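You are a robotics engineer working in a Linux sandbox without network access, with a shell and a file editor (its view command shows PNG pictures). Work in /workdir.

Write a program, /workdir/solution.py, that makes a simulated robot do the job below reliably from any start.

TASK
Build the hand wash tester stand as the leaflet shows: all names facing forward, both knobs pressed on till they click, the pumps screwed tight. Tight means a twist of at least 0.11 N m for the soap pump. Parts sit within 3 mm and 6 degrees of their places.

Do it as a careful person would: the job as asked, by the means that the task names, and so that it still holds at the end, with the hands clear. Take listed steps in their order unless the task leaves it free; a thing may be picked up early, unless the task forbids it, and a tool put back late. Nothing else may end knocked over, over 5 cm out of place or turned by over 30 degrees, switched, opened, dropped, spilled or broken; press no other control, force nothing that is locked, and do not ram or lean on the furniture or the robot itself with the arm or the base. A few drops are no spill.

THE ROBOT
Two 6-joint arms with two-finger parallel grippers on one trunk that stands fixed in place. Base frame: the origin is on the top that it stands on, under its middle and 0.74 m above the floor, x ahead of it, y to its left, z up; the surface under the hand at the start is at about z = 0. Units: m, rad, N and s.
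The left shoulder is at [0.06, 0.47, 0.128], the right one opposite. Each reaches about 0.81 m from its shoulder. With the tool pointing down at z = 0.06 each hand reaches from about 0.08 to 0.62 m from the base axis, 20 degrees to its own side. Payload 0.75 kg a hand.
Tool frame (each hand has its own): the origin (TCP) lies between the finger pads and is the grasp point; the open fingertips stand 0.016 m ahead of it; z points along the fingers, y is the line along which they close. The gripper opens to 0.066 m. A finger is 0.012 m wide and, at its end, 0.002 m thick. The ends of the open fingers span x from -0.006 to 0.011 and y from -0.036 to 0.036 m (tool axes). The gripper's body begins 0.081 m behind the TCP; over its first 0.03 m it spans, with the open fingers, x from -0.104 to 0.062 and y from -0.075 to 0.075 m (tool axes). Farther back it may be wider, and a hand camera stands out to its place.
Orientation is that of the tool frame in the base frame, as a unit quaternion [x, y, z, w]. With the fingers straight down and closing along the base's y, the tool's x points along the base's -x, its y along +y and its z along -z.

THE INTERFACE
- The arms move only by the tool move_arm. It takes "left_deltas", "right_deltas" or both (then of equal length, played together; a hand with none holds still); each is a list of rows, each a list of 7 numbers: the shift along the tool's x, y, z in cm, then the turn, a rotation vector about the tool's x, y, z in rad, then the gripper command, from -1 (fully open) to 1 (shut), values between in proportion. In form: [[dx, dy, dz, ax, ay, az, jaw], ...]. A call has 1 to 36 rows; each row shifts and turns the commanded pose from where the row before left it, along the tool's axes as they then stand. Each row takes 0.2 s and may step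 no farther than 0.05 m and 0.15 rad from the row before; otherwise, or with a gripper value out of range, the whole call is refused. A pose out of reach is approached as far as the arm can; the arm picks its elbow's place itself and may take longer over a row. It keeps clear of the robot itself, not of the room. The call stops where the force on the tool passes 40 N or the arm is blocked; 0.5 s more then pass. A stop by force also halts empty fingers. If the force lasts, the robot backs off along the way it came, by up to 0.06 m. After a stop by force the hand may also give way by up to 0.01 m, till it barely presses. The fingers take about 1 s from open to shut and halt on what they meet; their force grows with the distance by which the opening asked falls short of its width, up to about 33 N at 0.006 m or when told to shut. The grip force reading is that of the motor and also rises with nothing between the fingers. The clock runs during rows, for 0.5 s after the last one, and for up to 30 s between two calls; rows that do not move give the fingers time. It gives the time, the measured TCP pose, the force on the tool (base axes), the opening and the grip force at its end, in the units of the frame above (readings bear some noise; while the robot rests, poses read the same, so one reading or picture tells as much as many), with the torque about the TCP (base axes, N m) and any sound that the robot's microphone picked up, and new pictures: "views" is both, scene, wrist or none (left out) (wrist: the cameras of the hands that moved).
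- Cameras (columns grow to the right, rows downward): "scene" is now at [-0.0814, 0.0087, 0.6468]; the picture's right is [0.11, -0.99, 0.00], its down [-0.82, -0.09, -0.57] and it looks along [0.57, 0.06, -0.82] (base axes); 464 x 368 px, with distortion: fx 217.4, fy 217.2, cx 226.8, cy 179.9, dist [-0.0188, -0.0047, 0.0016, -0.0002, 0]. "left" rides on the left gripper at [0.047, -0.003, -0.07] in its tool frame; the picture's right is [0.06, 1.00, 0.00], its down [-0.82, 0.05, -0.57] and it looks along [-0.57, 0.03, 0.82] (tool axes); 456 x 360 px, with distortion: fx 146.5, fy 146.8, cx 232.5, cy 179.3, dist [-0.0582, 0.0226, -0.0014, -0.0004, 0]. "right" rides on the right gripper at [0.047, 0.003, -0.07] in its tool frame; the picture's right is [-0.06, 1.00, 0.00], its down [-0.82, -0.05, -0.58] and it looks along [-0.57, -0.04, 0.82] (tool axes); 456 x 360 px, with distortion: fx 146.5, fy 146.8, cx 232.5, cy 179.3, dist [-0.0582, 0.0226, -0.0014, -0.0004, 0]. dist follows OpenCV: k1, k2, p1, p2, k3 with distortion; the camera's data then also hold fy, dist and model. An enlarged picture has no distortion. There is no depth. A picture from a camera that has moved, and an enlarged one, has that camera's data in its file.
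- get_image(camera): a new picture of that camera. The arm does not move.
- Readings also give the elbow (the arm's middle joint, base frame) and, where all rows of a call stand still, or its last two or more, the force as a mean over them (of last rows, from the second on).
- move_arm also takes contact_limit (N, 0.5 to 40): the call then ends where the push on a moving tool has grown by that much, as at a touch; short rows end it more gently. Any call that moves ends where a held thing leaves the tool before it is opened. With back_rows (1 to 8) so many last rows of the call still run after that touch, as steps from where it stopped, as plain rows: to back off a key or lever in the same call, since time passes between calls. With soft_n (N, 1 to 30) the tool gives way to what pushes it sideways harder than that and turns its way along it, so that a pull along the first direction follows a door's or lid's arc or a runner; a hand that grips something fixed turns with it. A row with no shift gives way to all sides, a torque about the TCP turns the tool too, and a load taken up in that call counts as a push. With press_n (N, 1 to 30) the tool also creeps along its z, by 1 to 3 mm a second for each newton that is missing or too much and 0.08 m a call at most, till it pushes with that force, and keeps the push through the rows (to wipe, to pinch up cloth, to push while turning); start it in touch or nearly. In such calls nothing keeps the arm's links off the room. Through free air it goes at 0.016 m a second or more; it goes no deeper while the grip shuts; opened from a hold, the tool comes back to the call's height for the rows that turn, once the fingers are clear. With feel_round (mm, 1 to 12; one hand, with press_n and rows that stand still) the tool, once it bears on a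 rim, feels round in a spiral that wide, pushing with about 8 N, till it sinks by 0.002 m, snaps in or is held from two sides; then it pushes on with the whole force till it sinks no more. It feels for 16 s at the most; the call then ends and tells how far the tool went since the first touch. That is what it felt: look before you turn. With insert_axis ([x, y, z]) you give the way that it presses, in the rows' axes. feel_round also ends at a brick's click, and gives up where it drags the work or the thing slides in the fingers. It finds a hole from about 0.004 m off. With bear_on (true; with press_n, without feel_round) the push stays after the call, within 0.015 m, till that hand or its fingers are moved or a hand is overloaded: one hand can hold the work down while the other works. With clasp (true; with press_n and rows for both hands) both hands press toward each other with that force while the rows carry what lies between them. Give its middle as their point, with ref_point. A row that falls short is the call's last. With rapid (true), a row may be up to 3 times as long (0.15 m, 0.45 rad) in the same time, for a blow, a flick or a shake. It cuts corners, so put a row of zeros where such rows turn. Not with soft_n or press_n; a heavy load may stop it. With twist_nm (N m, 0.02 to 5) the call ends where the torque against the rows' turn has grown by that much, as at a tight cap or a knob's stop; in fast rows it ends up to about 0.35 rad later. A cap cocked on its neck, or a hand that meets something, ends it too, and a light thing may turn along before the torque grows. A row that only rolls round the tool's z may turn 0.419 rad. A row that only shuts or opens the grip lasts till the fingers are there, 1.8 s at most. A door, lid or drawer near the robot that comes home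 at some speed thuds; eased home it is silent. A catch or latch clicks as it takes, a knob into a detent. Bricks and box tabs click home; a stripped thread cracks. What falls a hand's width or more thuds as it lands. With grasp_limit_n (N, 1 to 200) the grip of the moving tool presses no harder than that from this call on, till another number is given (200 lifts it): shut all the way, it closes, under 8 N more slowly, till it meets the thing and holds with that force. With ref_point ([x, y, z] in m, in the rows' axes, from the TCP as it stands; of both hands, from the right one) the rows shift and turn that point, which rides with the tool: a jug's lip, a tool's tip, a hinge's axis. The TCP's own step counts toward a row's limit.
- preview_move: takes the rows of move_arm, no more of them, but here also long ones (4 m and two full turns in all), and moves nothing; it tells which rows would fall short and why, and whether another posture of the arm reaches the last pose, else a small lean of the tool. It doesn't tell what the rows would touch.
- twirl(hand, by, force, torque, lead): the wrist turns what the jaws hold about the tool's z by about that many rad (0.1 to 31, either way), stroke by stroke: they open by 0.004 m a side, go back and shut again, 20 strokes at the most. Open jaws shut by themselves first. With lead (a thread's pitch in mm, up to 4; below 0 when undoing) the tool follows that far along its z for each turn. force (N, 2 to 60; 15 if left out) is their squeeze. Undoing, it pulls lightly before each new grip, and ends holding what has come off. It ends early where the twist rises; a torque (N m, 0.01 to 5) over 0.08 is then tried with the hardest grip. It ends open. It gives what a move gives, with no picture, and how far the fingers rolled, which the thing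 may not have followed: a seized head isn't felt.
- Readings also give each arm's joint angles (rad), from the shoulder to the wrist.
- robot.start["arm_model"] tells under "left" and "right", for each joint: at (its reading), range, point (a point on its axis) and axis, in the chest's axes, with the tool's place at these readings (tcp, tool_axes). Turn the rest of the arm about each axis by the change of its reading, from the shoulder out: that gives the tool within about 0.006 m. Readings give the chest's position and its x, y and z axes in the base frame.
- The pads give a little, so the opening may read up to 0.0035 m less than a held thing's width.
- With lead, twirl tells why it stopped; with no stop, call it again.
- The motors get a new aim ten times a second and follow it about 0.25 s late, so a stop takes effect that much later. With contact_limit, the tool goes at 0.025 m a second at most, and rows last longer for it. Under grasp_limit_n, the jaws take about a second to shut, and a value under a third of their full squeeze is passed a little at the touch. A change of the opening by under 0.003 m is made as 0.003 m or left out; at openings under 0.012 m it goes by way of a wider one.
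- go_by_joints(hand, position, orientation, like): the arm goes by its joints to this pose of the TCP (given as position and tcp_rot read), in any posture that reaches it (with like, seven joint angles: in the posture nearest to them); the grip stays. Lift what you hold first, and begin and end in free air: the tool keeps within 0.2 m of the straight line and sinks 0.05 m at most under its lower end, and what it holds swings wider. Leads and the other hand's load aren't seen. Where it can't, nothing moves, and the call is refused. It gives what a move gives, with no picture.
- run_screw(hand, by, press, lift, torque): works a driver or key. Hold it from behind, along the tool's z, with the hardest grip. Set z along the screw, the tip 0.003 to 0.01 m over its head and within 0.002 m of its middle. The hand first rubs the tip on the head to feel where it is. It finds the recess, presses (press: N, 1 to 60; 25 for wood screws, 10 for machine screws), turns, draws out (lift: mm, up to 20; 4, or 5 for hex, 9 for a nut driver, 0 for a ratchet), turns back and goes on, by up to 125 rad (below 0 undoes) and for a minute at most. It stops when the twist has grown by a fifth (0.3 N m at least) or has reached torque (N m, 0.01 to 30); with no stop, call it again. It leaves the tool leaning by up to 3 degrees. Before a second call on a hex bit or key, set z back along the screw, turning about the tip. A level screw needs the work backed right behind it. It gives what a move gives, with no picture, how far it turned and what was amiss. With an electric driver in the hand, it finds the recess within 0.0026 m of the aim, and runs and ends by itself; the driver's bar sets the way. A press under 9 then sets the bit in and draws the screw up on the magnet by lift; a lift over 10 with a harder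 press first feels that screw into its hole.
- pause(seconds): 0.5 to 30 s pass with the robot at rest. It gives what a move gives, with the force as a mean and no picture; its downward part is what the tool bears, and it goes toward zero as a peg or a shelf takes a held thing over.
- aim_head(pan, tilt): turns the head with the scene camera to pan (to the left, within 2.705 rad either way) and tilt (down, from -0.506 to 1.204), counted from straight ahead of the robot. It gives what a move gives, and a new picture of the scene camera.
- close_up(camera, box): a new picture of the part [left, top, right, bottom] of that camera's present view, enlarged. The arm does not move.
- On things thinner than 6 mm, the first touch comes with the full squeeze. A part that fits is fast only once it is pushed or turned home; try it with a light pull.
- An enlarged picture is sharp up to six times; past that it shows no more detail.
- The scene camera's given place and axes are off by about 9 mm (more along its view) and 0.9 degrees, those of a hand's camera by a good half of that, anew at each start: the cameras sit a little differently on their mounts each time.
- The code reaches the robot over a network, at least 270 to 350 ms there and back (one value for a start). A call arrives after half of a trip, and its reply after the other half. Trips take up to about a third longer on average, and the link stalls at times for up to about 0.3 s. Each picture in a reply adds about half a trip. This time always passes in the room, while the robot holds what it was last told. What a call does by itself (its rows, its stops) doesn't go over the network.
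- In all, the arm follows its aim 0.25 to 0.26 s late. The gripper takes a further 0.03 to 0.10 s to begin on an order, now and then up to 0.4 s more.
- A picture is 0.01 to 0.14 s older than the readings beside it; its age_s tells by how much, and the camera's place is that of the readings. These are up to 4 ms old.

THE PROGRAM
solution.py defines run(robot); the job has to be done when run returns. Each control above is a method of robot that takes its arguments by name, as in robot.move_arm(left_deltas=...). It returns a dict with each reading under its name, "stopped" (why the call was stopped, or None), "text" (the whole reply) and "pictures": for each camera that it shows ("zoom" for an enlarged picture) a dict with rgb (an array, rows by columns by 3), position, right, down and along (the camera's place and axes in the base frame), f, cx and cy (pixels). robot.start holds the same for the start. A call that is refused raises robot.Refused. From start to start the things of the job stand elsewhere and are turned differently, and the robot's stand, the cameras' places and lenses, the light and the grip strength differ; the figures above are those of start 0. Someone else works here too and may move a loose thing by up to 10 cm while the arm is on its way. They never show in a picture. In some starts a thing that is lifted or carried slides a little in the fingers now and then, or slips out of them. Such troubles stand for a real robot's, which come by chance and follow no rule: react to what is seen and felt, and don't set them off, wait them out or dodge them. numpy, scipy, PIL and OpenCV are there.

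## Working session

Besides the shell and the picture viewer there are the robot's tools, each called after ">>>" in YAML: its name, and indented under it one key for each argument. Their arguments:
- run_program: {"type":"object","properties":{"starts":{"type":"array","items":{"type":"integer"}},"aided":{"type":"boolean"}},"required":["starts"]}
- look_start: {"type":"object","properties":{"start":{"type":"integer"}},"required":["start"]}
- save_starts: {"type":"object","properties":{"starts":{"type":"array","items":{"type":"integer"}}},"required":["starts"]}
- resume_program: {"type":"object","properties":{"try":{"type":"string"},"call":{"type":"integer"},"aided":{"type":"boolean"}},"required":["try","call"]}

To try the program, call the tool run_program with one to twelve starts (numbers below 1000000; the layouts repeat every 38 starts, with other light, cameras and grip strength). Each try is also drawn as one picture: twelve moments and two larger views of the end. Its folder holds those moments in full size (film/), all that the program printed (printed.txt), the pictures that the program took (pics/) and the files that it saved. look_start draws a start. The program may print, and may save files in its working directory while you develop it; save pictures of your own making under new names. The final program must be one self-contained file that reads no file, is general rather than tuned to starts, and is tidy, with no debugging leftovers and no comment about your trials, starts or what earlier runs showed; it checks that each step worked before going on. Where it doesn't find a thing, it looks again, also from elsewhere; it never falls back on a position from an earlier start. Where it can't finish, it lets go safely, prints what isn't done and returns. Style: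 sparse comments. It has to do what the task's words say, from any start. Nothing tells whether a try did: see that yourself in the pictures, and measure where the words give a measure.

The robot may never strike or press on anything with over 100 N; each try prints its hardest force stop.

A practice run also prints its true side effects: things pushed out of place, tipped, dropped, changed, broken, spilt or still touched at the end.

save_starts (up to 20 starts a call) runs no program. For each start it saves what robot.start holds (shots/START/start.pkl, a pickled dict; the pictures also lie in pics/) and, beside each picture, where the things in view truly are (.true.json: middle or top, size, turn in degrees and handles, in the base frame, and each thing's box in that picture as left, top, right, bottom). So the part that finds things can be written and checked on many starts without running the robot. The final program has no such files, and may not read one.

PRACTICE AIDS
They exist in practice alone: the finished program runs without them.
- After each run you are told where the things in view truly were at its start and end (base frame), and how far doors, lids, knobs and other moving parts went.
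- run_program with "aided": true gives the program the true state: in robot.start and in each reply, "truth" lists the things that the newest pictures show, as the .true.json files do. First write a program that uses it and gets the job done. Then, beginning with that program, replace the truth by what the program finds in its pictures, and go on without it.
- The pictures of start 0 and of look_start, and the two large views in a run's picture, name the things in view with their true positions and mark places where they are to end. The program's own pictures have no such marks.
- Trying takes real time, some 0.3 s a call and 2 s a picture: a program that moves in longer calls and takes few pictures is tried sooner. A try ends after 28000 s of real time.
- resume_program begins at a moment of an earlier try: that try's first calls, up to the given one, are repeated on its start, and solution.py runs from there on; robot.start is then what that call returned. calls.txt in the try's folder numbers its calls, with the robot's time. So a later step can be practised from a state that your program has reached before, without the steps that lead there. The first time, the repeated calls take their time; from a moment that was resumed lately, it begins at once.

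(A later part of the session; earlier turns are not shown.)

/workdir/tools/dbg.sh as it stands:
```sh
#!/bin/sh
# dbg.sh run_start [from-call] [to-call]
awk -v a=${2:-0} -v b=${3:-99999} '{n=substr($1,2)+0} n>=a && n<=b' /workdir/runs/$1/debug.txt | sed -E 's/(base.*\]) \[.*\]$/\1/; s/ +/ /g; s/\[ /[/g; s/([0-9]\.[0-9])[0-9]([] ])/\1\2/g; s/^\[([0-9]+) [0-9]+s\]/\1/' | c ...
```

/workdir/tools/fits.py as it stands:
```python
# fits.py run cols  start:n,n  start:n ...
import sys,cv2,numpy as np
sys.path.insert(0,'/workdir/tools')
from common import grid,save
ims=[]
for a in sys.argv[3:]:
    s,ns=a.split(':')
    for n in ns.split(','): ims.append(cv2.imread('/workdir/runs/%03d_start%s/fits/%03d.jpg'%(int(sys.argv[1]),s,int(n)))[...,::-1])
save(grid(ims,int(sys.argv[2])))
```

>>> run_program:
  starts: [0,2,7,3,6,11,16,19]
  aided: true

```text
start 0: the program ran to its end; ended at 3429 s after 1024 calls; force stops 1, the hardest at 40 N; side effects: tester pump0 is still touched; picture: runs/026_start0/film.png
truly, at the start (base frame, m): tester base middle [0.21, 0.047, 0.048], turned -39.0 degrees; pink tester bottle middle [0.321, 0.244, 0.047], turned 25.0 degrees; pink scent tile middle [0.396, 0.367, 0.015], turned -166.0 degrees; yellow tester bottle middle [0.581, 0.317, 0.047], turned -138.0 degrees; yellow scent tile middle [0.234, 0.342, 0.015], turned 30.0 degrees; green tester bottle middle [0.452, 0.2, 0.047], turned 164.0 degrees; green scent tile middle [0.134, 0.22, 0.015], turned 32.0 degrees; purple tester bottle middle [0.142, 0.334, 0.047], turned -85.0 degrees; purple scent tile middle [0.434, 0.419, 0.015], turned -169.0 degrees; locking bar middle [0.439, -0.004, 0.015], turned -89.0 degrees; soap pump middle [0.575, -0.312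, 0.019], turned -131.0 degrees; soap pump middle [0.305, -0.21, 0.019], turned 129.0 degrees; soap pump middle [0.196, -0.242, 0.019], turned 21.0 degrees; soap pump middle [0.349, -0.301, 0.062], turned -19.0 degrees; locking knob middle [0.415, -0.392, 0.009], turned 114.0 degrees; locking knob middle [0.298, -0.38, 0.009], turned -149.0 degrees
truly, at the end (base frame, m): tester base middle [0.211, 0.049, 0.048], turned -40.0 degrees; pink tester bottle middle [0.151, 0.118, 0.055], turned -40.0 degrees; pink scent tile middle [0.118, 0.079, 0.031], turned -40.0 degrees; yellow tester bottle middle [0.198, 0.08, 0.055], turned -40.0 degrees; yellow scent tile middle [0.165, 0.041, 0.031], turned -39.0 degrees; green tester bottle middle [0.244, 0.042, 0.055], turned -39.0 degrees; green scent tile middle [0.212, 0.003, 0.031], turned -40.0 degrees; purple tester bottle middle [0.29, 0.004, 0.055], turned -40.0 degrees; purple scent tile middle [0.258, -0.035, 0.031], turned -40.0 degrees; locking bar middle [0.222, 0.061, 0.082], turned -40.0 degrees; soap pump middle [0.323, 0.429, 0.287], turned 126.0 degrees; soap pump middle [0.195, 0.076, 0.077], turned -33.0 degrees; soap pump middle [0.286, 0.0, 0.077], turned -38.0 degrees; soap pump middle [0.241, 0.047, 0.084], turned -148.0 degrees; locking knob middle [0.116, 0.148, 0.095], turned 30.0 degrees; locking knob middle [0.326, -0.025, 0.095], turned -41.0 degrees
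pump: the pump isn't seen on its bottle
pump: the pump isn't where it was
pump: the pump won't go in
pump: stopped in row 9 (right hand): the force on the tool passed its limit at 40 N (the readings are from after the stop); the commanded pose is now the measured one
pump: stopped in row 36 (right hand): the held thing left the tool; the commanded pose is now the measured one
pump: stopped in row 9 (right hand): the force on the tool changed by as much as was asked; the commanded pose now lies on the row's line, as far along as the tool got
pump: stopped in row 15 (right hand): the held thing left the tool; the commanded pose is now the measured one
pump: stopped in row 13 (left hand): the held thing left the tool; the commanded pose is now the measured one
pump: no hand can move the pump
pump: the pump is nowhere to be seen
pump: no hand can move the pump
pump: the pump needs another grasp
pump: no hand can move the pump
pump: the pump isn't where it was
pump: no hand can move the pump
pump: no hand can move the pump
pump: no hand can move the pump
pump: no hand can move the pump
Not done: pump, pump

start 2: the program ran to its end; ended at 1947 s after 796 calls; force stops 0; side effects: none; picture: runs/026_start2/film.png
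truly, at the start (base frame, m): tester base middle [0.303, -0.005, 0.048], turned -90.0 degrees; pink tester bottle middle [0.142, 0.061, 0.047], turned 80.0 degrees; pink scent tile middle [0.183, -0.005, 0.015], turned -11.0 degrees; yellow tester bottle middle [0.354, 0.257, 0.047], turned 158.0 degrees; yellow scent tile middle [0.398, 0.363, 0.015], turned 171.0 degrees; green tester bottle middle [0.629, 0.278, 0.047], turned 131.0 degrees; green scent tile middle [0.407, -0.084, 0.015], turned -90.0 degrees; purple tester bottle middle [0.201, 0.188, 0.047], turned -43.0 degrees; purple scent tile middle [0.42, 0.221, 0.015], turned 105.0 degrees; locking bar middle [0.464, 0.009, 0.015], turned -88.0 degrees; soap pump middle [0.453, -0.197, 0.019], turned 3.0 degrees; soap pump middle [0.132, -0.102, 0.019], turned 82.0 degrees; soap pump middle [0.273, -0.25, 0.019], turned -116.0 degrees; soap pump middle [0.133, -0.283, 0.019], turned 96.0 degrees; locking knob middle [0.22, -0.168, 0.009], turned 105.0 degrees; locking knob middle [0.339, -0.368, 0.009], turned -95.0 degrees
truly, at the end (base frame, m): tester base middle [0.302, -0.006, 0.048], turned -90.0 degrees; pink tester bottle middle [0.317, 0.084, 0.055], turned -89.0 degrees; pink scent tile middle [0.267, 0.083, 0.031], turned -90.0 degrees; yellow tester bottle middle [0.318, 0.024, 0.055], turned -90.0 degrees; yellow scent tile middle [0.267, 0.023, 0.031], turned -90.0 degrees; green tester bottle middle [0.318, -0.036, 0.055], turned -90.0 degrees; green scent tile middle [0.267, -0.036, 0.031], turned -90.0 degrees; purple tester bottle middle [0.318, -0.096, 0.055], turned -90.0 degrees; purple scent tile middle [0.268, -0.097, 0.031], turned -89.0 degrees; locking bar middle [0.318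, -0.006, 0.082], turned -90.0 degrees; soap pump middle [0.313, -0.097, 0.077], turned -84.0 degrees; soap pump middle [0.313, 0.024, 0.077], turned -93.0 degrees; soap pump middle [0.312, 0.084, 0.077], turned -91.0 degrees; soap pump middle [0.467, 0.011, 0.013], turned -88.0 degrees; locking knob middle [0.319, -0.142, 0.095], turned 44.0 degrees; locking knob middle [0.317, 0.13, 0.095], turned -173.0 degrees
green tile: the green tile has slid in the fingers
green tile: the green tile has slid in the fingers
pump: the fingers missed the pump's collar
pump: the fingers missed the pump's collar
pump: the fingers missed the pump's collar
pump: the fingers missed the pump's collar
pump: the pump needs another grasp
pump: the fingers missed the pump's collar
pump: the pump needs another grasp
pump: the fingers missed the pump's collar
pump: the fingers missed the pump's collar
pump: the fingers missed the pump's collar
pump: the fingers missed the pump's collar
Not done: pump

start 7: the program ran to its end; ended at 2020 s after 764 calls; force stops 0; side effects: none; picture: runs/026_start7/film.png
truly, at the start (base frame, m): tester base middle [0.31, 0.041, 0.048], turned -93.0 degrees; pink tester bottle middle [0.09, 0.251, 0.047], turned -42.0 degrees; pink scent tile middle [0.223, 0.404, 0.015], turned -110.0 degrees; yellow tester bottle middle [0.343, 0.274, 0.047], turned -128.0 degrees; yellow scent tile middle [0.302, 0.426, 0.015], turned 25.0 degrees; green tester bottle middle [0.596, 0.323, 0.047], turned 80.0 degrees; green scent tile middle [0.477, 0.306, 0.015], turned 16.0 degrees; purple tester bottle middle [0.438, 0.219, 0.047], turned 78.0 degrees; purple scent tile middle [0.145, 0.091, 0.015], turned -53.0 degrees; locking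 bar middle [0.435, -0.01, 0.015], turned -88.0 degrees; soap pump middle [0.278, -0.421, 0.019], turned 51.0 degrees; soap pump middle [0.317, -0.195, 0.014], turned 112.0 degrees; soap pump middle [0.145, -0.254, 0.019], turned -60.0 degrees; soap pump middle [0.464, -0.371, 0.019], turned 73.0 degrees; locking knob middle [0.617, -0.249, 0.009], turned -77.0 degrees; locking knob middle [0.153, -0.086, 0.009], turned -17.0 degrees
truly, at the end (base frame, m): tester base middle [0.311, 0.04, 0.048], turned -93.0 degrees; pink tester bottle middle [0.332, 0.129, 0.055], turned -93.0 degrees; pink scent tile middle [0.281, 0.132, 0.031], turned -92.0 degrees; yellow tester bottle middle [0.329, 0.069, 0.055], turned -93.0 degrees; yellow scent tile middle [0.277, 0.072, 0.031], turned -93.0 degrees; green tester bottle middle [0.325, 0.009, 0.055], turned -93.0 degrees; green scent tile middle [0.274, 0.012, 0.031], turned -93.0 degrees; purple tester bottle middle [0.322, -0.051, 0.055], turned -94.0 degrees; purple scent tile middle [0.271, -0.048, 0.031], turned -93.0 degrees; locking bar middle [0.326, 0.039, 0.082], turned 87.0 degrees; soap pump middle [0.319, 0.009, 0.077], turned -86.0 degrees; soap pump middle [0.316, -0.052, 0.077], turned -76.0 degrees; soap pump middle [0.327, 0.13, 0.077], turned -94.0 degrees; soap pump middle [0.323, 0.07, 0.077], turned -100.0 degrees; locking knob middle [0.319, -0.097, 0.095], turned 116.0 degrees; locking knob middle [0.334, 0.175, 0.095], turned -24.0 degrees
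bar: the bar won't go in
bar: the right hand can't go straight there
pump: the pump needs another grasp
pump: stopped in row 7 (right hand): the held thing left the tool; the commanded pose is now the measured one
pump: the pump has slid in the fingers
The stand is built.

start 3: the program ran to its end; ended at 1193 s after 541 calls; force stops 0; side effects: none; picture: runs/026_start3/film.png
truly, at the start (base frame, m): tester base middle [0.325, 0.008, 0.048], turned -95.0 degrees; pink tester bottle middle [0.15, 0.099, 0.047], turned -78.0 degrees; pink scent tile middle [0.469, 0.319, 0.015], turned 16.0 degrees; yellow tester bottle middle [0.427, 0.207, 0.047], turned 176.0 degrees; yellow scent tile middle [0.552, 0.339, 0.015], turned 78.0 degrees; green tester bottle middle [0.125, 0.201, 0.047], turned 75.0 degrees; green scent tile middle [0.312, 0.195, 0.015], turned 179.0 degrees; purple tester bottle middle [0.25, 0.411, 0.047], turned 8.0 degrees; purple scent tile middle [0.334, 0.395, 0.015], turned -50.0 degrees; locking bar middle [0.457, -0.012, 0.015], turned -83.0 degrees; soap pump middle [0.258, -0.365, 0.019], turned 52.0 degrees; soap pump middle [0.193, -0.302, 0.019], turned -83.0 degrees; soap pump middle [0.195, -0.024, 0.019], turned 142.0 degrees; soap pump middle [0.455, -0.365, 0.019], turned 13.0 degrees; locking knob middle [0.275, -0.178, 0.009], turned -59.0 degrees; locking knob middle [0.221, -0.171, 0.009], turned 21.0 degrees
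truly, at the end (base frame, m): tester base middle [0.325, 0.007, 0.048], turned -95.0 degrees; pink tester bottle middle [0.349, 0.096, 0.055], turned -95.0 degrees; pink scent tile middle [0.299, 0.1, 0.031], turned -95.0 degrees; yellow tester bottle middle [0.344, 0.035, 0.055], turned -95.0 degrees; yellow scent tile middle [0.293, 0.04, 0.031], turned -95.0 degrees; green tester bottle middle [0.339, -0.024, 0.055], turned -95.0 degrees; green scent tile middle [0.288, -0.019, 0.031], turned -95.0 degrees; purple tester bottle middle [0.333, -0.084, 0.055], turned -95.0 degrees; purple scent tile middle [0.283, -0.079, 0.031], turned -95.0 degrees; locking bar middle [0.341, 0.006, 0.082], turned -95.0 degrees; soap pump middle [0.258, -0.365, 0.019], turned 52.0 degrees; soap pump middle [0.193, -0.302, 0.019], turned -83.0 degrees; soap pump middle [0.195, -0.024, 0.019], turned 142.0 degrees; soap pump middle [0.455, -0.365, 0.019], turned 13.0 degrees; locking knob middle [0.329, -0.129, 0.095], turned 101.0 degrees; locking knob middle [0.364, 0.124, 0.095], turned 48.0 degrees
purple bottle: the purple bottle isn't where it was
knob: the knob needs another grasp
knob: the knob didn't click
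knob: the knob didn't click
knob: the knob didn't click
knob: the knob isn't where it was
knob: the knob isn't where it was
knob: the knob isn't where it was
knob: the knob isn't where it was
knob: the knob isn't where it was
Not done: knob, pump, pump, pump, pump

start 6: the program ran to its end; ended at 1778 s after 699 calls; force stops 0; side effects: none; picture: runs/026_start6/film.png
truly, at the start (base frame, m): tester base middle [0.324, -0.025, 0.048], turned -95.0 degrees; pink tester bottle middle [0.193, 0.285, 0.047], turned -134.0 degrees; pink scent tile middle [0.115, 0.037, 0.015], turned -166.0 degrees; yellow tester bottle middle [0.261, 0.323, 0.047], turned 177.0 degrees; yellow scent tile middle [0.041, 0.163, 0.015], turned -91.0 degrees; green tester bottle middle [0.309, 0.215, 0.047], turned 9.0 degrees; green scent tile middle [0.449, 0.269, 0.015], turned 137.0 degrees; purple tester bottle middle [0.353, 0.289, 0.047], turned -154.0 degrees; purple scent tile middle [0.411, 0.377, 0.015], turned -126.0 degrees; locking bar middle [0.446, -0.023, 0.015], turned -98.0 degrees; soap pump middle [0.224, 0.037, 0.019], turned -46.0 degrees; soap pump middle [0.466, -0.254, 0.019], turned 114.0 degrees; soap pump middle [0.215, -0.272, 0.019], turned -98.0 degrees; soap pump middle [0.321, -0.29, 0.019], turned -58.0 degrees; locking knob middle [0.483, -0.413, 0.009], turned 104.0 degrees; locking knob middle [0.145, -0.024, 0.009], turned -171.0 degrees
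truly, at the end (base frame, m): tester base middle [0.324, -0.025, 0.048], turned -95.0 degrees; pink tester bottle middle [0.349, 0.064, 0.055], turned -96.0 degrees; pink scent tile middle [0.298, 0.068, 0.031], turned -95.0 degrees; yellow tester bottle middle [0.342, 0.004, 0.055], turned -96.0 degrees; yellow scent tile middle [0.292, 0.009, 0.031], turned -95.0 degrees; green tester bottle middle [0.337, -0.056, 0.055], turned -96.0 degrees; green scent tile middle [0.286, -0.051, 0.031], turned -95.0 degrees; purple tester bottle middle [0.332, -0.115, 0.055], turned -95.0 degrees; purple scent tile middle [0.28, -0.11, 0.031], turned -95.0 degrees; locking bar middle [0.34, -0.026, 0.082], turned -95.0 degrees; soap pump middle [0.337, 0.003, 0.077], turned -82.0 degrees; soap pump middle [0.332, -0.057, 0.077], turned -87.0 degrees; soap pump middle [0.343, 0.065, 0.077], turned -101.0 degrees; soap pump middle [0.321, -0.29, 0.019], turned -58.0 degrees; locking knob middle [0.327, -0.161, 0.095], turned -153.0 degrees; locking knob middle [0.353, 0.109, 0.095], turned -115.0 degrees
green tile: the green tile has slid in the fingers
bar: the bar has slid in the fingers
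pump: no hand can move the pump
pump: no hand can move the pump
pump: no hand can move the pump
pump: no hand can move the pump
pump: no hand can move the pump
pump: no hand can move the pump
pump: no hand can move the pump
pump: no hand can move the pump
pump: no hand can move the pump
Not done: pump

start 11: the program ran to its end; ended at 1922 s after 707 calls; force stops 0; side effects: none; picture: runs/026_start11/film.png
truly, at the start (base frame, m): tester base middle [0.325, -0.007, 0.048], turned -93.0 degrees; pink tester bottle middle [0.536, 0.299, 0.047], turned 50.0 degrees; pink scent tile middle [0.23, -0.001, 0.015], turned -167.0 degrees; yellow tester bottle middle [0.392, 0.21, 0.047], turned -173.0 degrees; yellow scent tile middle [0.206, 0.215, 0.015], turned 90.0 degrees; green tester bottle middle [0.269, 0.196, 0.047], turned 33.0 degrees; green scent tile middle [0.436, 0.322, 0.015], turned -130.0 degrees; purple tester bottle middle [0.483, 0.395, 0.047], turned -62.0 degrees; purple scent tile middle [0.1, 0.241, 0.015], turned -121.0 degrees; locking bar middle [0.437, -0.005, 0.015], turned -90.0 degrees; soap pump middle [0.486, -0.239, 0.019], turned -81.0 degrees; soap pump middle [0.276, -0.311, 0.019], turned 126.0 degrees; soap pump middle [0.12, -0.022, 0.019], turned 75.0 degrees; soap pump middle [0.194, -0.269, 0.019], turned 123.0 degrees; locking knob middle [0.224, 0.119, 0.009], turned 51.0 degrees; locking knob middle [0.456, -0.362, 0.009], turned -41.0 degrees
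truly, at the end (base frame, m): tester base middle [0.316, -0.002, 0.048], turned -93.0 degrees; pink tester bottle middle [0.336, 0.087, 0.055], turned -93.0 degrees; pink scent tile middle [0.286, 0.089, 0.031], turned -93.0 degrees; yellow tester bottle middle [0.333, 0.027, 0.055], turned -93.0 degrees; yellow scent tile middle [0.283, 0.029, 0.031], turned -93.0 degrees; green tester bottle middle [0.33, -0.033, 0.055], turned -93.0 degrees; green scent tile middle [0.28, -0.031, 0.031], turned -93.0 degrees; purple tester bottle middle [0.328, -0.093, 0.055], turned -93.0 degrees; purple scent tile middle [0.277, -0.09, 0.031], turned -93.0 degrees; locking bar middle [0.332, -0.003, 0.082], turned -93.0 degrees; soap pump middle [0.325, -0.033, 0.077], turned -90.0 degrees; soap pump middle [0.328, 0.029, 0.077], turned -108.0 degrees; soap pump middle [0.322, -0.094, 0.077], turned -81.0 degrees; soap pump middle [0.331, 0.088, 0.077], turned -98.0 degrees; locking knob middle [0.338, 0.133, 0.095], turned 48.0 degrees; locking knob middle [0.325, -0.139, 0.095], turned 45.0 degrees
The stand is built.

start 16: the program ran to its end; ended at 1919 s after 711 calls; force stops 0; side effects: none; picture: runs/026_start16/film.png
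truly, at the start (base frame, m): tester base middle [0.306, 0.042, 0.048], turned -95.0 degrees; pink tester bottle middle [0.168, 0.334, 0.047], turned 89.0 degrees; pink scent tile middle [0.217, 0.126, 0.015], turned -81.0 degrees; yellow tester bottle middle [0.242, 0.333, 0.047], turned -158.0 degrees; yellow scent tile middle [0.309, 0.384, 0.015], turned 101.0 degrees; green tester bottle middle [0.42, 0.361, 0.047], turned 177.0 degrees; green scent tile middle [0.363, 0.267, 0.015], turned -165.0 degrees; purple tester bottle middle [0.448, 0.217, 0.047], turned 128.0 degrees; purple scent tile middle [0.109, 0.131, 0.015], turned -93.0 degrees; locking bar middle [0.431, -0.024, 0.015], turned -86.0 degrees; soap pump middle [0.116, -0.037, 0.019], turned 14.0 degrees; soap pump middle [0.19, -0.326, 0.019], turned 120.0 degrees; soap pump middle [0.335, -0.199, 0.061], turned 44.0 degrees; soap pump middle [0.523, -0.279, 0.019], turned -72.0 degrees; locking knob middle [0.161, -0.2, 0.009], turned -177.0 degrees; locking knob middle [0.271, -0.299, 0.009], turned 87.0 degrees
truly, at the end (base frame, m): tester base middle [0.302, 0.039, 0.048], turned -94.0 degrees; pink tester bottle middle [0.325, 0.128, 0.055], turned -93.0 degrees; pink scent tile middle [0.274, 0.132, 0.031], turned -94.0 degrees; yellow tester bottle middle [0.32, 0.068, 0.055], turned -94.0 degrees; yellow scent tile middle [0.27, 0.072, 0.031], turned -94.0 degrees; green tester bottle middle [0.316, 0.008, 0.055], turned -95.0 degrees; green scent tile middle [0.265, 0.012, 0.031], turned -94.0 degrees; purple tester bottle middle [0.311, -0.052, 0.055], turned -94.0 degrees; purple scent tile middle [0.261, -0.048, 0.031], turned -94.0 degrees; locking bar middle [0.318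, 0.038, 0.082], turned -94.0 degrees; soap pump middle [0.315, 0.069, 0.077], turned -98.0 degrees; soap pump middle [0.319, 0.128, 0.077], turned -97.0 degrees; soap pump middle [0.335, -0.199, 0.061], turned 44.0 degrees; soap pump middle [0.311, 0.009, 0.077], turned -98.0 degrees; locking knob middle [0.308, -0.098, 0.095], turned 57.0 degrees; locking knob middle [0.328, 0.174, 0.095], turned -141.0 degrees
pump: the pump isn't where it was
pump: no hand can move the pump
pump: no hand can move the pump
pump: no hand can move the pump
pump: no hand can move the pump
pump: no hand can move the pump
pump: no hand can move the pump
pump: no hand can move the pump
pump: no hand can move the pump
Not done: pump

start 19: the program ran to its end; ended at 470 s after 184 calls; force stops 0; side effects: none; picture: runs/026_start19/film.png
truly, at the start (base frame, m): tester base middle [0.31, 0.06, 0.048], turned -84.0 degrees; pink tester bottle middle [0.637, 0.342, 0.047], turned 87.0 degrees; pink scent tile middle [0.099, 0.086, 0.015], turned 67.0 degrees; yellow tester bottle middle [0.151, 0.301, 0.047], turned 174.0 degrees; yellow scent tile middle [0.094, 0.168, 0.015], turned -30.0 degrees; green tester bottle middle [0.385, 0.286, 0.047], turned 102.0 degrees; green scent tile middle [0.233, 0.372, 0.015], turned 137.0 degrees; purple tester bottle middle [0.219, 0.288, 0.047], turned 128.0 degrees; purple scent tile middle [0.522, 0.431, 0.015], turned -33.0 degrees; locking bar middle [0.435, 0.051, 0.015], turned -89.0 degrees; soap pump middle [0.182, -0.22, 0.019], turned -133.0 degrees; soap pump middle [0.314, -0.205, 0.061], turned -145.0 degrees; soap pump middle [0.189, -0.337, 0.019], turned 84.0 degrees; soap pump middle [0.52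, -0.272, 0.019], turned 151.0 degrees; locking knob middle [0.209, -0.056, 0.009], turned -103.0 degrees; locking knob middle [0.414, -0.301, 0.009], turned 131.0 degrees
truly, at the end (base frame, m): tester base middle [0.31, 0.06, 0.048], turned -84.0 degrees; pink tester bottle middle [0.637, 0.342, 0.047], turned 87.0 degrees; pink scent tile middle [0.099, 0.086, 0.015], turned 67.0 degrees; yellow tester bottle middle [0.323, 0.091, 0.055], turned -83.0 degrees; yellow scent tile middle [0.094, 0.168, 0.015], turned -30.0 degrees; green tester bottle middle [0.33, 0.031, 0.055], turned -84.0 degrees; green scent tile middle [0.233, 0.372, 0.015], turned 137.0 degrees; purple tester bottle middle [0.336, -0.028, 0.055], turned -84.0 degrees; purple scent tile middle [0.522, 0.431, 0.015], turned -33.0 degrees; locking bar middle [0.435, 0.051, 0.015], turned -89.0 degrees; soap pump middle [0.182, -0.22, 0.019], turned -133.0 degrees; soap pump middle [0.314, -0.205, 0.061], turned -145.0 degrees; soap pump middle [0.189, -0.337, 0.019], turned 84.0 degrees; soap pump middle [0.52, -0.272, 0.019], turned 151.0 degrees; locking knob middle [0.209, -0.056, 0.009], turned -103.0 degrees; locking knob middle [0.414, -0.301, 0.009], turned 131.0 degrees
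pink bottle: the pink bottle needs another grasp
pink bottle: no hand can move the pink bottle
pink bottle: no hand can move the pink bottle
pink bottle: no hand can move the pink bottle
pink bottle: no hand can move the pink bottle
pink bottle: no hand can move the pink bottle
pink bottle: no hand can move the pink bottle
pink bottle: no hand can move the pink bottle
pink bottle: no hand can move the pink bottle
Not done: bar, pink bottle, pink tile, yellow tile, green tile, purple tile, knob, knob, pump, pump, pump, pump
```

```bash
cd /workdir
cat /tmp/pt1.txt; n=$(grep -m1 "take knob" runs/026_start3/debug.txt | sed -E 's/^\[([0-9]+).*/\1/'); tools/dbg.sh 026_start3 $n $((n+125)) | grep -v "base\|CHECKP"
```

```text
6: holder [ 0.38 -0.26] DETOUR pump | FAIL pump [ 0.32 -0.29  0.02] | FAIL pump [ 0.32 -0.29  0.02] | LEFT ['pump'] 12s
7: holder [ 0.36 -0.26] pump [-2.6 -4.2] | FAIL pump [ 0.32 -0.2   0.02] | pump [-4.8 -3.1] | FAIL pump [ 0.32 -0.2   0.02] | LEFT ['pump'] 9s
11: holder [ 0.41 -0.27] DETOUR purple tile | DETOUR pump | pump [-3.9 -2.8] | LEFT [] 41s
321 take knob right [0.2 -0.1 0.0] [0. -0. -1.]
323#146 measure knob 1.0 1.0 [-0.6 0.7 0.3 0.0 -0.0 0. ]
325 at grasp [1.5 -0.7 0.4 0.1 0.1 0.1 ]
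326 gripped knob 18.6 32.2
328#147 held knob 0.935 29 [-0.2 0.1 0.0 -0. -0. 0. ]
328 insert 0.136 [-0. 0. -1.]
330#148 held knob 1.0 31 [-0.0 0. 0.1 -0. 0. 0. ]
332#150 held knob 1.0 31 [-0.1 0.0 0.1 -0. 0. 0. ]
333 before [0.2 -0.0 6.5 0.3 -0.2 0.2]
334 >> move_arm {'press_n': 10} heard: snap
335 felt [0.9 0.6 0.2 0.9 -0.9 0.3] 18.6
340 take knob left [0.2 -0.1 0.0] [0.4 -0.2 -0.8]
342#153 measure knob 0.914 1.0 [1.2 -0.9 -0.9 -0.0 -0.0 11.4]
342 FAILED knob the knob needs another grasp
348 take knob right [0.2 -0.1 0.0] [0.3 -0.1 -0.9]
350#155 measure knob 0.521 1.0 [0.2 0.6 1.1 0. -0. -6.1 ]
352 at grasp [-0.4 -0.4 -0.0 -0.0 0.2 0.1]
353 gripped knob 18.9 33.4
355#156 held knob 0.541 20 [0.2 0.0 0.1 -0. 0.0 0. ]
355 insert -0.136 [0.9 0.1 -0.3]
357#157 held knob 0.486 18 [0.2 0.0 0.1 -0. 0.0 0. ]
359#159 held knob 0.486 18 [0.3 0.0 0.2 -0. 0.0 0. ]
360 before [-0.6 -0.2 12.8 0.5 -0.2 -0. ]
361 >> move_arm {'press_n': 10, 'feel_round': 6} the right: [-0.011, 0.0104, -0.0115] | stopped in row 3 (right hand): SANK.
362 felt [-10.8 10.9 1.5 1.3 -2.0 1.1] 19.1
363 lean [-0.5, -4.7, 5.0] [0.0 0.0 0.0]
364 lean [1.5, 5.4, 11.9] [-0.0 -0.1 0.2]
365 lean [-2.1, -6.6, 15.9] [0.8 0.2 -0.5 ]
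366 lean [0.1, 4.1, 20.2] [0.9 -0.3 -0.8]
367 lean [-1.3, -6.9, 24.6] [0.4 -0.6 -3.7]
368 lean [0.6, 2.7, 30.4] [0.5 -0.8 -3.8]
369 lean [0.3, -5.5, 30.9] [0.5 -0.9 -3.9]
370 lean [1.2, 3.0, 35.0] [0.4 -1.0 -3.8]
379 at grasp [0.7 -1.7 1.4 -0.3 -0.2 -0.3]
380 lean [1.1, -0.4, 1.0] [-0.4 0.1 -1.8]
381 lean [-1.9, 2.4, 9.5] [-2.2 1.4 -7.2]
382 lean [2.3, -2.3, 17.7] [-2.1 1.3 -7.3]
383 lean [-1.0, 0.0, 21.1] [-2.1 1.4 -7.4]
384 lean [-1.7, 1.7, 23.2] [-2.0 1.3 -7.5]
385 lean [1.6, -2.1, 36.2] [-2.0 1.3 -7.5]
386 lean [0.9, -0.5, 31.6] [-2.0 1.3 -7.5]
387 lean [1.1, -1.7, 35.1] [-2.1 1.4 -7.5]
389 FAILED knob the knob didn't click
396#164 measure knob 0.005 0.767 [-7.8 4.4 -1.2 0.7 -0.5 -0. ]
402 spot knob [(0.87, 0.65), (0.8, 0.6), (0.8, 0.63), (0.79, 0.65), (0.78, 0.65), (0.78, 0.66), (0.78, 0.64), (0.77, 0.65)]
403#165 measure knob 0.433 1.0 [0.4 0.1 0.0 -0.0 -0.0 -0. ]
404#166 measure knob 0.456 1.0 [-0.2 0.0 0.1 -0. 0. 2.5]
406 spot knob [(0.57, 0.0), (0.54, 0.0), (0.51, 0.0), (0.49, 0.0), (0.49, 0.0), (0.48, 0.0), (0.47, 0.0), (0.47, 0.0)]
409 spot knob [(0.77, 0.62), (0.69, 0.63), (0.61, 0.55), (0.61, 0.15), (0.61, 0.36), (0.6, 0.49), (0.6, 0.4), (0.59, 0.56)]
410#167 measure knob 0.596 1.0 [-1.3 1.8 0.2 0.0 -0.0 0. ]
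412#168 measure knob 0.592 1.0 [-0.6 -2.6 0.0 0.0 0.0 0. ]
412 take knob left [0.3 0.2 0.0] [-0. -0.1 -0.9]
414#169 measure knob 0.571 1.0 [0.2 -0.7 -0.5 -0.0 -0. 0. ]
416 at grasp [3.1 0.0 -0.4 -0.0 -0.0 0.5]
417 gripped knob 18.9 32.6
419#170 held knob 0.366 15 [-0.2 -0.1 -0.0 0. -0. -0. ]
419 insert -0.136 [0.1 -0.1 -0.9]
421#171 held knob 0.341 14 [-0.0 -0.0 -0.0 0. -0. -0. ]
423#173 held knob 0.317 13 [-0.0 0.0 -0.0 0. 0. -0. ]
424 before [-0.1 0.0 9.8 -0.6 -0.2 -0.2]
425 >> move_arm {'press_n': 10, 'feel_round': 6} the left: [0.0085, -0.0071, -0.0111] | stopped in row 3 (left hand): SANK.
426 felt [9.9 -8.7 -1.2 -2.4 -2.1 0.0] 18.7
427 lean [1.7, -1.7, 9.1] [0.1 0. -0.2]
428 lean [0.2, -2.6, 7.7] [0.1 0. -0.2]
429 lean [-0.9, 1.9, 16.3] [0.1 0. -0.3]
430 lean [2.1, -1.7, 21.4] [0.1 -0.1 -0.5]
431 lean [0.4, -0.4, 26.3] [-0.2 -0.1 -0.7]
432 lean [-1.8, 0.2, 29.7] [-0.1 -0.1 -0.8]
433 lean [-1.2, 1.8, 31.8] [-0.1 -0.2 -0.9]
434 lean [0.6, -1.7, 33.3] [-0.1 -0.2 -0.9]
443 at grasp [0.3 0.1 0.5 -0.2 -0.2 -0.0]
444 lean [-1.7, 2.0, 0.5] [-1.3 1.3 -3.6]
445 lean [-0.5, -0.2, 11.0] [-1.6 1.3 -7.0]
446 lean [0.6, 0.6, 16.9] [-1.6 1.3 -7.1]
```

```bash
cd /workdir; tools/dbg.sh 026_start3 0 322 | grep knob; python tools/fits.py 26 3 3:$(grep "measure knob" runs/026_start3/debug.txt | head -2 | sed -E 's/.*#([0-9]+).*/\1/' | paste -sd,),153,155,167,169
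```

```text
66 spot knob [(0.91, 1.0), (0.83, 1.0), (0.82, 0.94), (0.82, 0.92), (0.81, 0.91), (0.8, 0.89), (0.77, 0.68), (0.77, 0.69)]
67#23 measure knob 1.0 1.0 [0.1 0.1 -0.0 -0.0 0.0 -0. ]
67 spot knob [(0.81, 0.91), (0.8, 0.89), (0.77, 0.67), (0.77, 0.78), (0.76, 0.66), (0.75, 0.75), (0.51, 0.0), (0.47, 0.36)]
68#24 measure knob 0.769 1.0 [-0.0 0.1 -0.0 0.0 0.0 0.8]
321 take knob right [0.2 -0.1 0.0] [0. -0. -1.]
```

View /workdir/view/a.png

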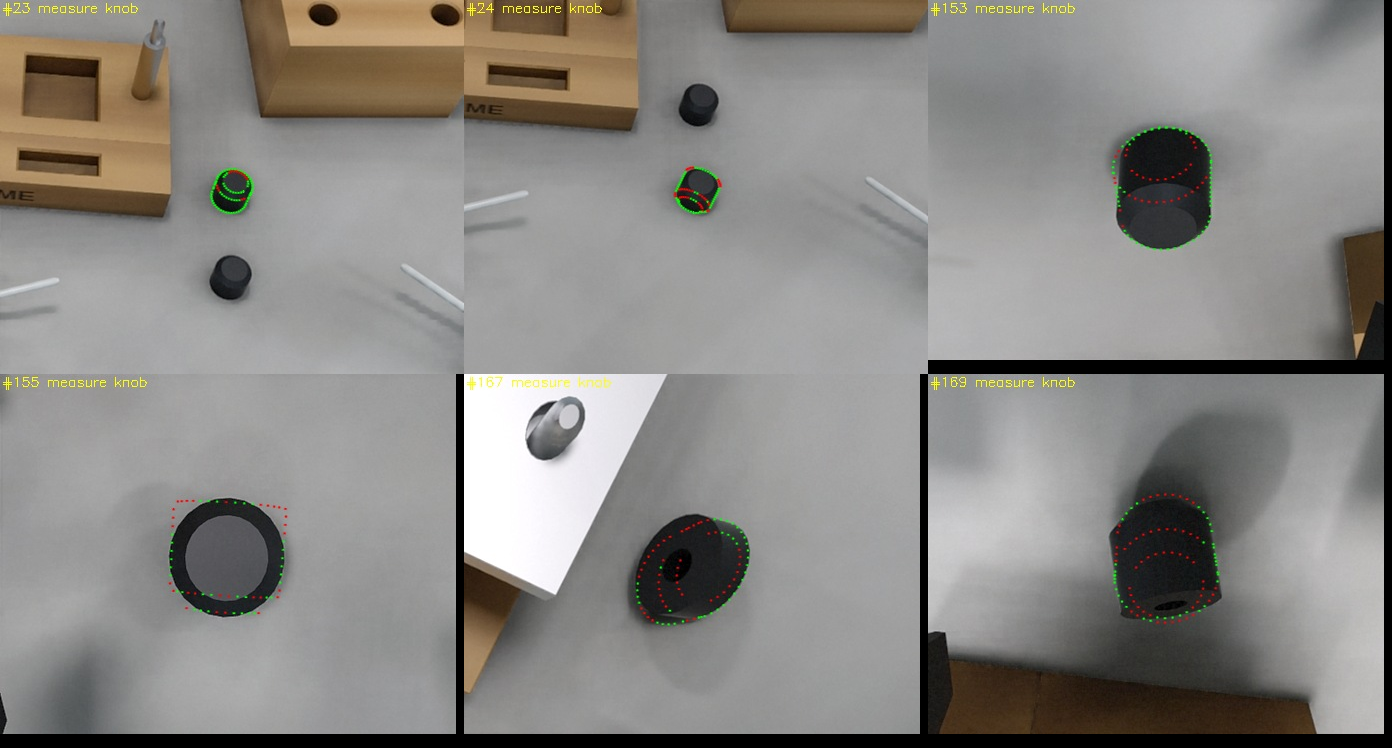

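```bash
cd /workdir
n=$(grep -m1 "FAILED pump" runs/026_start2/debug.txt | sed -E 's/^\[([0-9]+).*/\1/'); tools/dbg.sh 026_start2 $((n-50)) $((n+55)) | grep -v "base\|CHECKP"; grep "take pump\|insert" runs/026_start2/debug.txt | tail -14
```

```text
455 at grasp [0.1 -0.3 0.8 0.0 0.0 0.0]
456 collar 29.1 [0.4 -0.8 0.8] 2.037 4.412
459 rolled 5.869 10.281 [1.9 -2.3 -0.3] 0.02
463#185 pump 0.882 0.909 [1.0 0.3 0.3 0.1 0.0 0.3 ]
466 at grasp [-0.9 1.1 0.5 0.1 0.1 0.0]
467 collar 29.1 [-0.4 0.8 0.7] 2.456 10.276
469 rolled 1.976 12.252 [2.9 0.6 0.6] 0.02
470 >> move_arm {'press_n': 3, 'twist_nm': 0.16, 'ref_point': [0.003, 0.0, 0.0]} stopped in row 18 (left hand): the torque grew by the amount asked.
471 rolled 0.558 12.8 [3.0 0.1 -0.2] 0.02
472 >> move_arm {'press_n': 3, 'twist_nm': 0.16, 'ref_point': [0.003, 0.0, 0.0]} stopped in row 4 (left hand): the torque grew by the amount asked.
473 rolled 0.047 12.857 [2.8 0.3 -0.3] 0.02
477#187 pump 0.841 0.742 [0.1 0.0 -1.0 0.0 -0.1 9.1]
479 take pump right [0.1 -0.2 0.0] [-0.2 -0.2 -0.9]
481#189 measure pump 0.8 1.0 [0.8 -0.2 -1.1 -1.3 -1.4 -0.0]
483 at grasp [-0.4 0.1 -0.2 0.2 0.1 0.2]
484 gripped pump 29.1 23.9
486#190 held pump 0.324 45 [0.6 -0.4 0.2 0.0 0.0 -0.0]
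486 insert 0.0 [0.9 0.2 -0.1]
488#191 held pump 0.288 40 [0.4 0.1 0.2 0.0 0.0 -0.0]
490#193 held pump 0.253 23 [0.1 -0.1 0.1 0. -0. -0.0]
491 before [2.7 0.7 5.7 0.8 -0.7 0.0]
492 >> move_arm {'press_n': 10, 'feel_round': 6} the right: [0.0019, 0.0045, -0.0025]
493 felt [4.8 6.2 3.1 1.8 -1.1 1.2] 28.5
500#197 pump 0.673 0.582 [-1.7 0.9 0.1 1.2 18.2 147.5]
503 at grasp [2.0 0.5 -0.5 -0.0 -0.0 -0.2]
504 collar 0.0 [2.2 0.9 -0.5] 1.092 0.0
504 FAILED pump the fingers missed the pump's collar
513#200 pump 0.6 0.625 [-0.0 -0.1 0.5 -6.3 1.2 0.1]
516 at grasp [0.2 -0.1 -0.8 -0. 0.0 -0.0]
517 collar 0.0 [0.1 0.5 -0.7] 1.094 0.0
517 FAILED pump the fingers missed the pump's collar
526#203 pump 0.6 0.625 [-0.0 -0.2 1.3 -4.9 0.8 -1.3]
529 at grasp [-0.6 -0.6 -0.7 -0.0 0.0 -0.4]
530 collar 0.0 [-0.6 -0.5 -0.6] 1.0 0.0
530 FAILED pump the fingers missed the pump's collar
539#206 pump 0.685 0.681 [-0.5 1.8 0.2 -2.9 1.3 0.7 ]
542 at grasp [-0.2 -1.1 1.0 -0.1 0.0 0.1]
543 collar 0.0 [-0.0 -0.6 1.0] 1.082 0.0
543 FAILED pump the fingers missed the pump's collar
549 take pump left [0.1 -0.1 0.0] [-0.5 -0.4 -0.7]
551#208 measure pump 0.837 1.0 [-0.6 -0.4 0.7 0.8 1.1 -0.5]
553 at grasp [0.9 0.2 -0.9 0.2 0.1 0.1]
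554 gripped pump 29.1 23.6
556#209 held pump 0.813 61 [0.1 0.1 -0.1 -0.0 -0.0 -0.0]
556 insert -0.0 [0.8 0.2 -0.5 ]
558#210 held pump 0.718 51 [0.2 0.1 -0.2 1.0 1.8 -1.5]
[329 817s] insert 0.03 [-0. -0. -1.]
[351 862s] insert 0.0 [-0.   -0.35 -0.94]
[372 902s] insert 0.136 [-0. -0. -1.]
[391 942s] insert -0.136 [ 0.25  0.43 -0.87]
[406 989s] take pump right [ 0.27 -0.25  0.02] [ 0.6   0.25 -0.76]
[413 1005s] insert -0.09 [ 0.83  0.23 -0.5 ]
[479 1197s] take pump right [ 0.14 -0.29  0.02] [-0.2  -0.28 -0.94]
[486 1214s] insert 0.03 [ 0.95  0.26 -0.17]
[549 1365s] take pump left [ 0.14 -0.11  0.02] [-0.5  -0.42 -0.76]
[556 1384s] insert -0.03 [ 0.83  0.23 -0.5 ]
[622 1558s] take pump right [ 0.45 -0.2   0.02] [-0.37  0.31 -0.87]
[643 1600s] take pump right [ 0.45 -0.2   0.02] [-0.43  0.27 -0.86]
[664 1646s] take pump right [ 0.45 -0.2   0.02] [-0.37  0.37 -0.85]
[671 1662s] insert 0.09 [ 0.91  0.25 -0.34]
```

```bash
cd /workdir; python tools/fits.py 26 3 2:189,190,193,197,206,209
```

```text
(no output)
```

View /workdir/view/a.png

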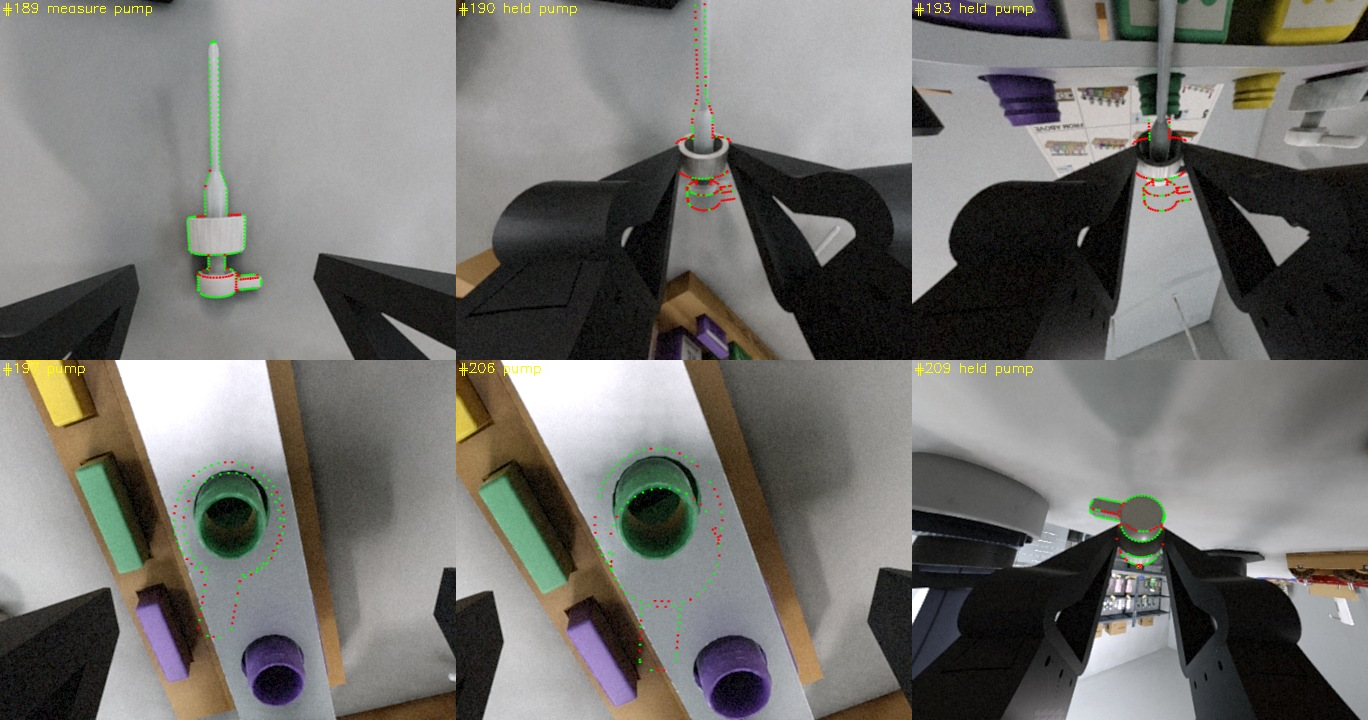

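```bash
cd /workdir
n=$(grep -m1 "FAILED pump" runs/026_start0/debug.txt | sed -E 's/^\[([0-9]+).*/\1/'); tools/dbg.sh 026_start0 $((n-45)) $((n+15)) | grep -v "base\|CHECKP"; echo; tools/dbg.sh 026_start0 $((n+15)) | grep "take\|insert\|stage\|FAILED\|held\|felt" | cut -c1-130 | head -70
```

```text
411 at grasp [-0.9 -0.7 -0.6 -0.0 -0.2 -0.0]
412 gripped pump 28.6 32.9
414#168 held pump 0.785 51 [-0.3 -0.2 1.4 -0.4 2.6 -0.3]
414 insert 0.0 [0.1 0.0 -0.9]
417#169 held pump 0.746 50 [-0.0 0.3 0.7 1.1 0.2 0.8]
419#171 held pump 0.703 45 [-0.1 0.0 0.0 0.0 -0.0 0.0]
420 before [2.1 -0.1 2.2 0.3 -0.0 -0.3]
421 >> move_arm {'press_n': 10, 'feel_round': 6} the right: [-0.001, -0.0009, -0.0015]
422 felt [2.1 1.0 0.0 1.2 -0.6 -0.3] 28.6
429#175 pump 0.794 0.889 [1.3 0.0 0.2 0.1 0.7 5.0]
432 at grasp [0.2 0.1 1.4 -0.2 -0.0 0.1]
433 collar 28.8 [0.1 0.1 1.5] -0.784 0.0
436 turned 0.924 [0.8 1.9 5.6]
442#177 pump 0.883 0.892 [1.0 -0.6 1.3 13.9 4.2 1.4]
445 at grasp [0.1 -0.0 1.8 -0.0 0.1 -0.1 ]
446 collar 29.3 [0.5 -0.3 1.9] 0.165 0.0
449 turned 0.0 [0.4 -0.4 2.5]
455#179 pump 0.415 0.395 [2.7 0.2 -1.5 1.4 -0.7 -91.4]
455 FAILED pump the pump isn't seen on its bottle
464#182 pump 0.333 0.414 [2.0 -0.2 -1.5 -10.4 -2.7 -92.9]
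464 FAILED pump the pump isn't where it was

491 take pump right [0.5 -0.3 0.0] [0.4 0.2 -0.8]
498#190 held pump 0.7 76 [0.0 -0.0 1.0 0.5 2.0 -1.0]
498 insert 0.0 [0.6 0.7 -0.3]
501#191 held pump 0.847 94 [0.5 0.0 -0.5 0.4 -4.8 1.7 ]
503#193 held pump 0.175 17 [-0.1 0.0 -0.0 0.0 -0. 0.0]
506 felt [-9.7 9.8 40.5 0.0 0.5 1.6] 28.1
508#195 held pump 0.154 16 [0.2 0.0 0.1 -0. -0.0 -0. ]
510#197 held pump 0.2 18 [-0.0 -0.0 0.1 -0. 0. -0.0]
513 felt [8.7 -1.1 41.9 -1.1 0.8 -0.4] 28.1
515#199 held pump 0.268 26 [-1.0 -0.4 -0.2 0.0 0.0 0.0]
517#201 held pump 0.308 28 [0.4 -0.1 0.0 -0. -0.0 -0. ]
520 felt [-3.8 -1.3 40.4 -1.4 0.7 1.7] 25.3
521 FAILED pump the pump won't go in
531 insert 0.0 [0.6 0.7 -0.3 ]
534#204 held pump 0.284 29 [0.1 0.2 0.2 -0.0 0.0 -0.0]
536#206 held pump 0.239 21 [0.0 -0.0 0.0 -0. 0.0 -0.0]
539 felt [-3.2 -0.5 39.7 -1.7 0.8 -0.0] 24.4
541#208 held pump 0.242 24 [0.1 -0.1 0.0 -0. 0. -0.0]
543#210 held pump 0.256 22 [-0.0 -0.3 -0.0 -0. 0.0 -0.0]
546 felt [4.4 -2.2 40.1 -1.5 0.8 -0.7] 24.2
548#212 held pump 0.221 21 [0.2 -0.1 0.0 -0. -0. 0. ]
550#214 held pump 0.3 27 [-0.1 -0.6 -0.2 0. -0.0 0. ]
551 FAILED pump stopped in row 9 (right hand): the force on the tool passed its limit at 40 N (the readings are from after the sto
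559 >> move_arm {} stops so far: 1, the hardest at 40 N | stopped in row 36 (right hand): the held thing left the tool.
559 FAILED pump stopped in row 36 (right hand): the held thing left the tool; the commanded pose is now the measured one
589 take pump right [0.2 -0.2 0.0] [-0.3 0.4 -0.8]
593 FAILED pump stopped in row 9 (right hand): the force on the tool changed by as much as was asked; the commanded pose now lies 
600 take pump right [0.2 -0.2 0.0] [-0.3 0.3 -0.8]
607#227 held pump 0.819 77 [0.6 0.1 -0.4 0.0 1.6 -0.5]
607 insert 0.0 [0.7 0.5 -0.3]
609#228 held pump 0.809 76 [-0.0 0.0 -0.1 0.0 0.0 0.0]
611#230 held pump 0.897 70 [-0. 0.0 0.0 0.0 0.0 -0.0]
614 felt [1.4 1.9 -1.8 1.5 -1.2 -1.2] 28.3
675 take pump right [0.4 -0.3 0.0] [-0.1 -0.2 -0.9]
682#245 held pump 0.7 70 [0.0 -0.0 -0.2 0.0 -0.0 0.0]
682 insert 0.0 [0.6 0.7 -0.3]
685#246 held pump 0.782 79 [0.2 0.1 -0.2 0.0 -0.0 0.1]
686 >> move_arm {} stops so far: 1, the hardest at 40 N | stopped in row 15 (right hand): the held thing left the tool.
686 FAILED pump stopped in row 15 (right hand): the held thing left the tool; the commanded pose is now the measured one
720 take pump left [0.3 0.2 0.0] [0.2 0.4 -0.8]
728#256 held pump 0.753 61 [0.1 -0.1 0.4 0.4 2.7 -0.0]
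728 insert 0.0 [-0.5 -0.6 -0.5]
730#257 held pump 0.729 62 [0.3 0.1 0.2 -0.2 -3.2 -1.0]
731 >> move_arm {} stops so far: 1, the hardest at 40 N | stopped in row 13 (left hand): the held thing left the tool.
731 FAILED pump stopped in row 13 (left hand): the held thing left the tool; the commanded pose is now the measured one
801 FAILED pump no hand can move the pump
883 FAILED pump the pump is nowhere to be seen
888 FAILED pump no hand can move the pump
966 take pump right [0.5 -0.1 0.0] [0.2 -0.0 -0.9]
968 FAILED pump the pump needs another grasp
974 FAILED pump no hand can move the pump
977 take pump right [0.5 -0.1 0.0] [0.2 0.1 -0.9]
984#318 held pump 0.056 1 [-0.0 -0.0 -0.0 0. 0. -0.0]
984 stage [0.1 -0.0 0.0]
986#319 held pump 0.056 1 [-0.0 -0.0 -0.0 0. 0. -0.0]
992 FAILED pump the pump isn't where it was
1009 FAILED pump no hand can move the pump
1015 FAILED pump no hand can move the pump
1018 FAILED pump no hand can move the pump
1021 FAILED pump no hand can move the pump
```

```bash
cd /workdir; python tools/fits.py 26 3 0:175,177,179,191,193,246,257,228,230
```

```text
(no output)
```

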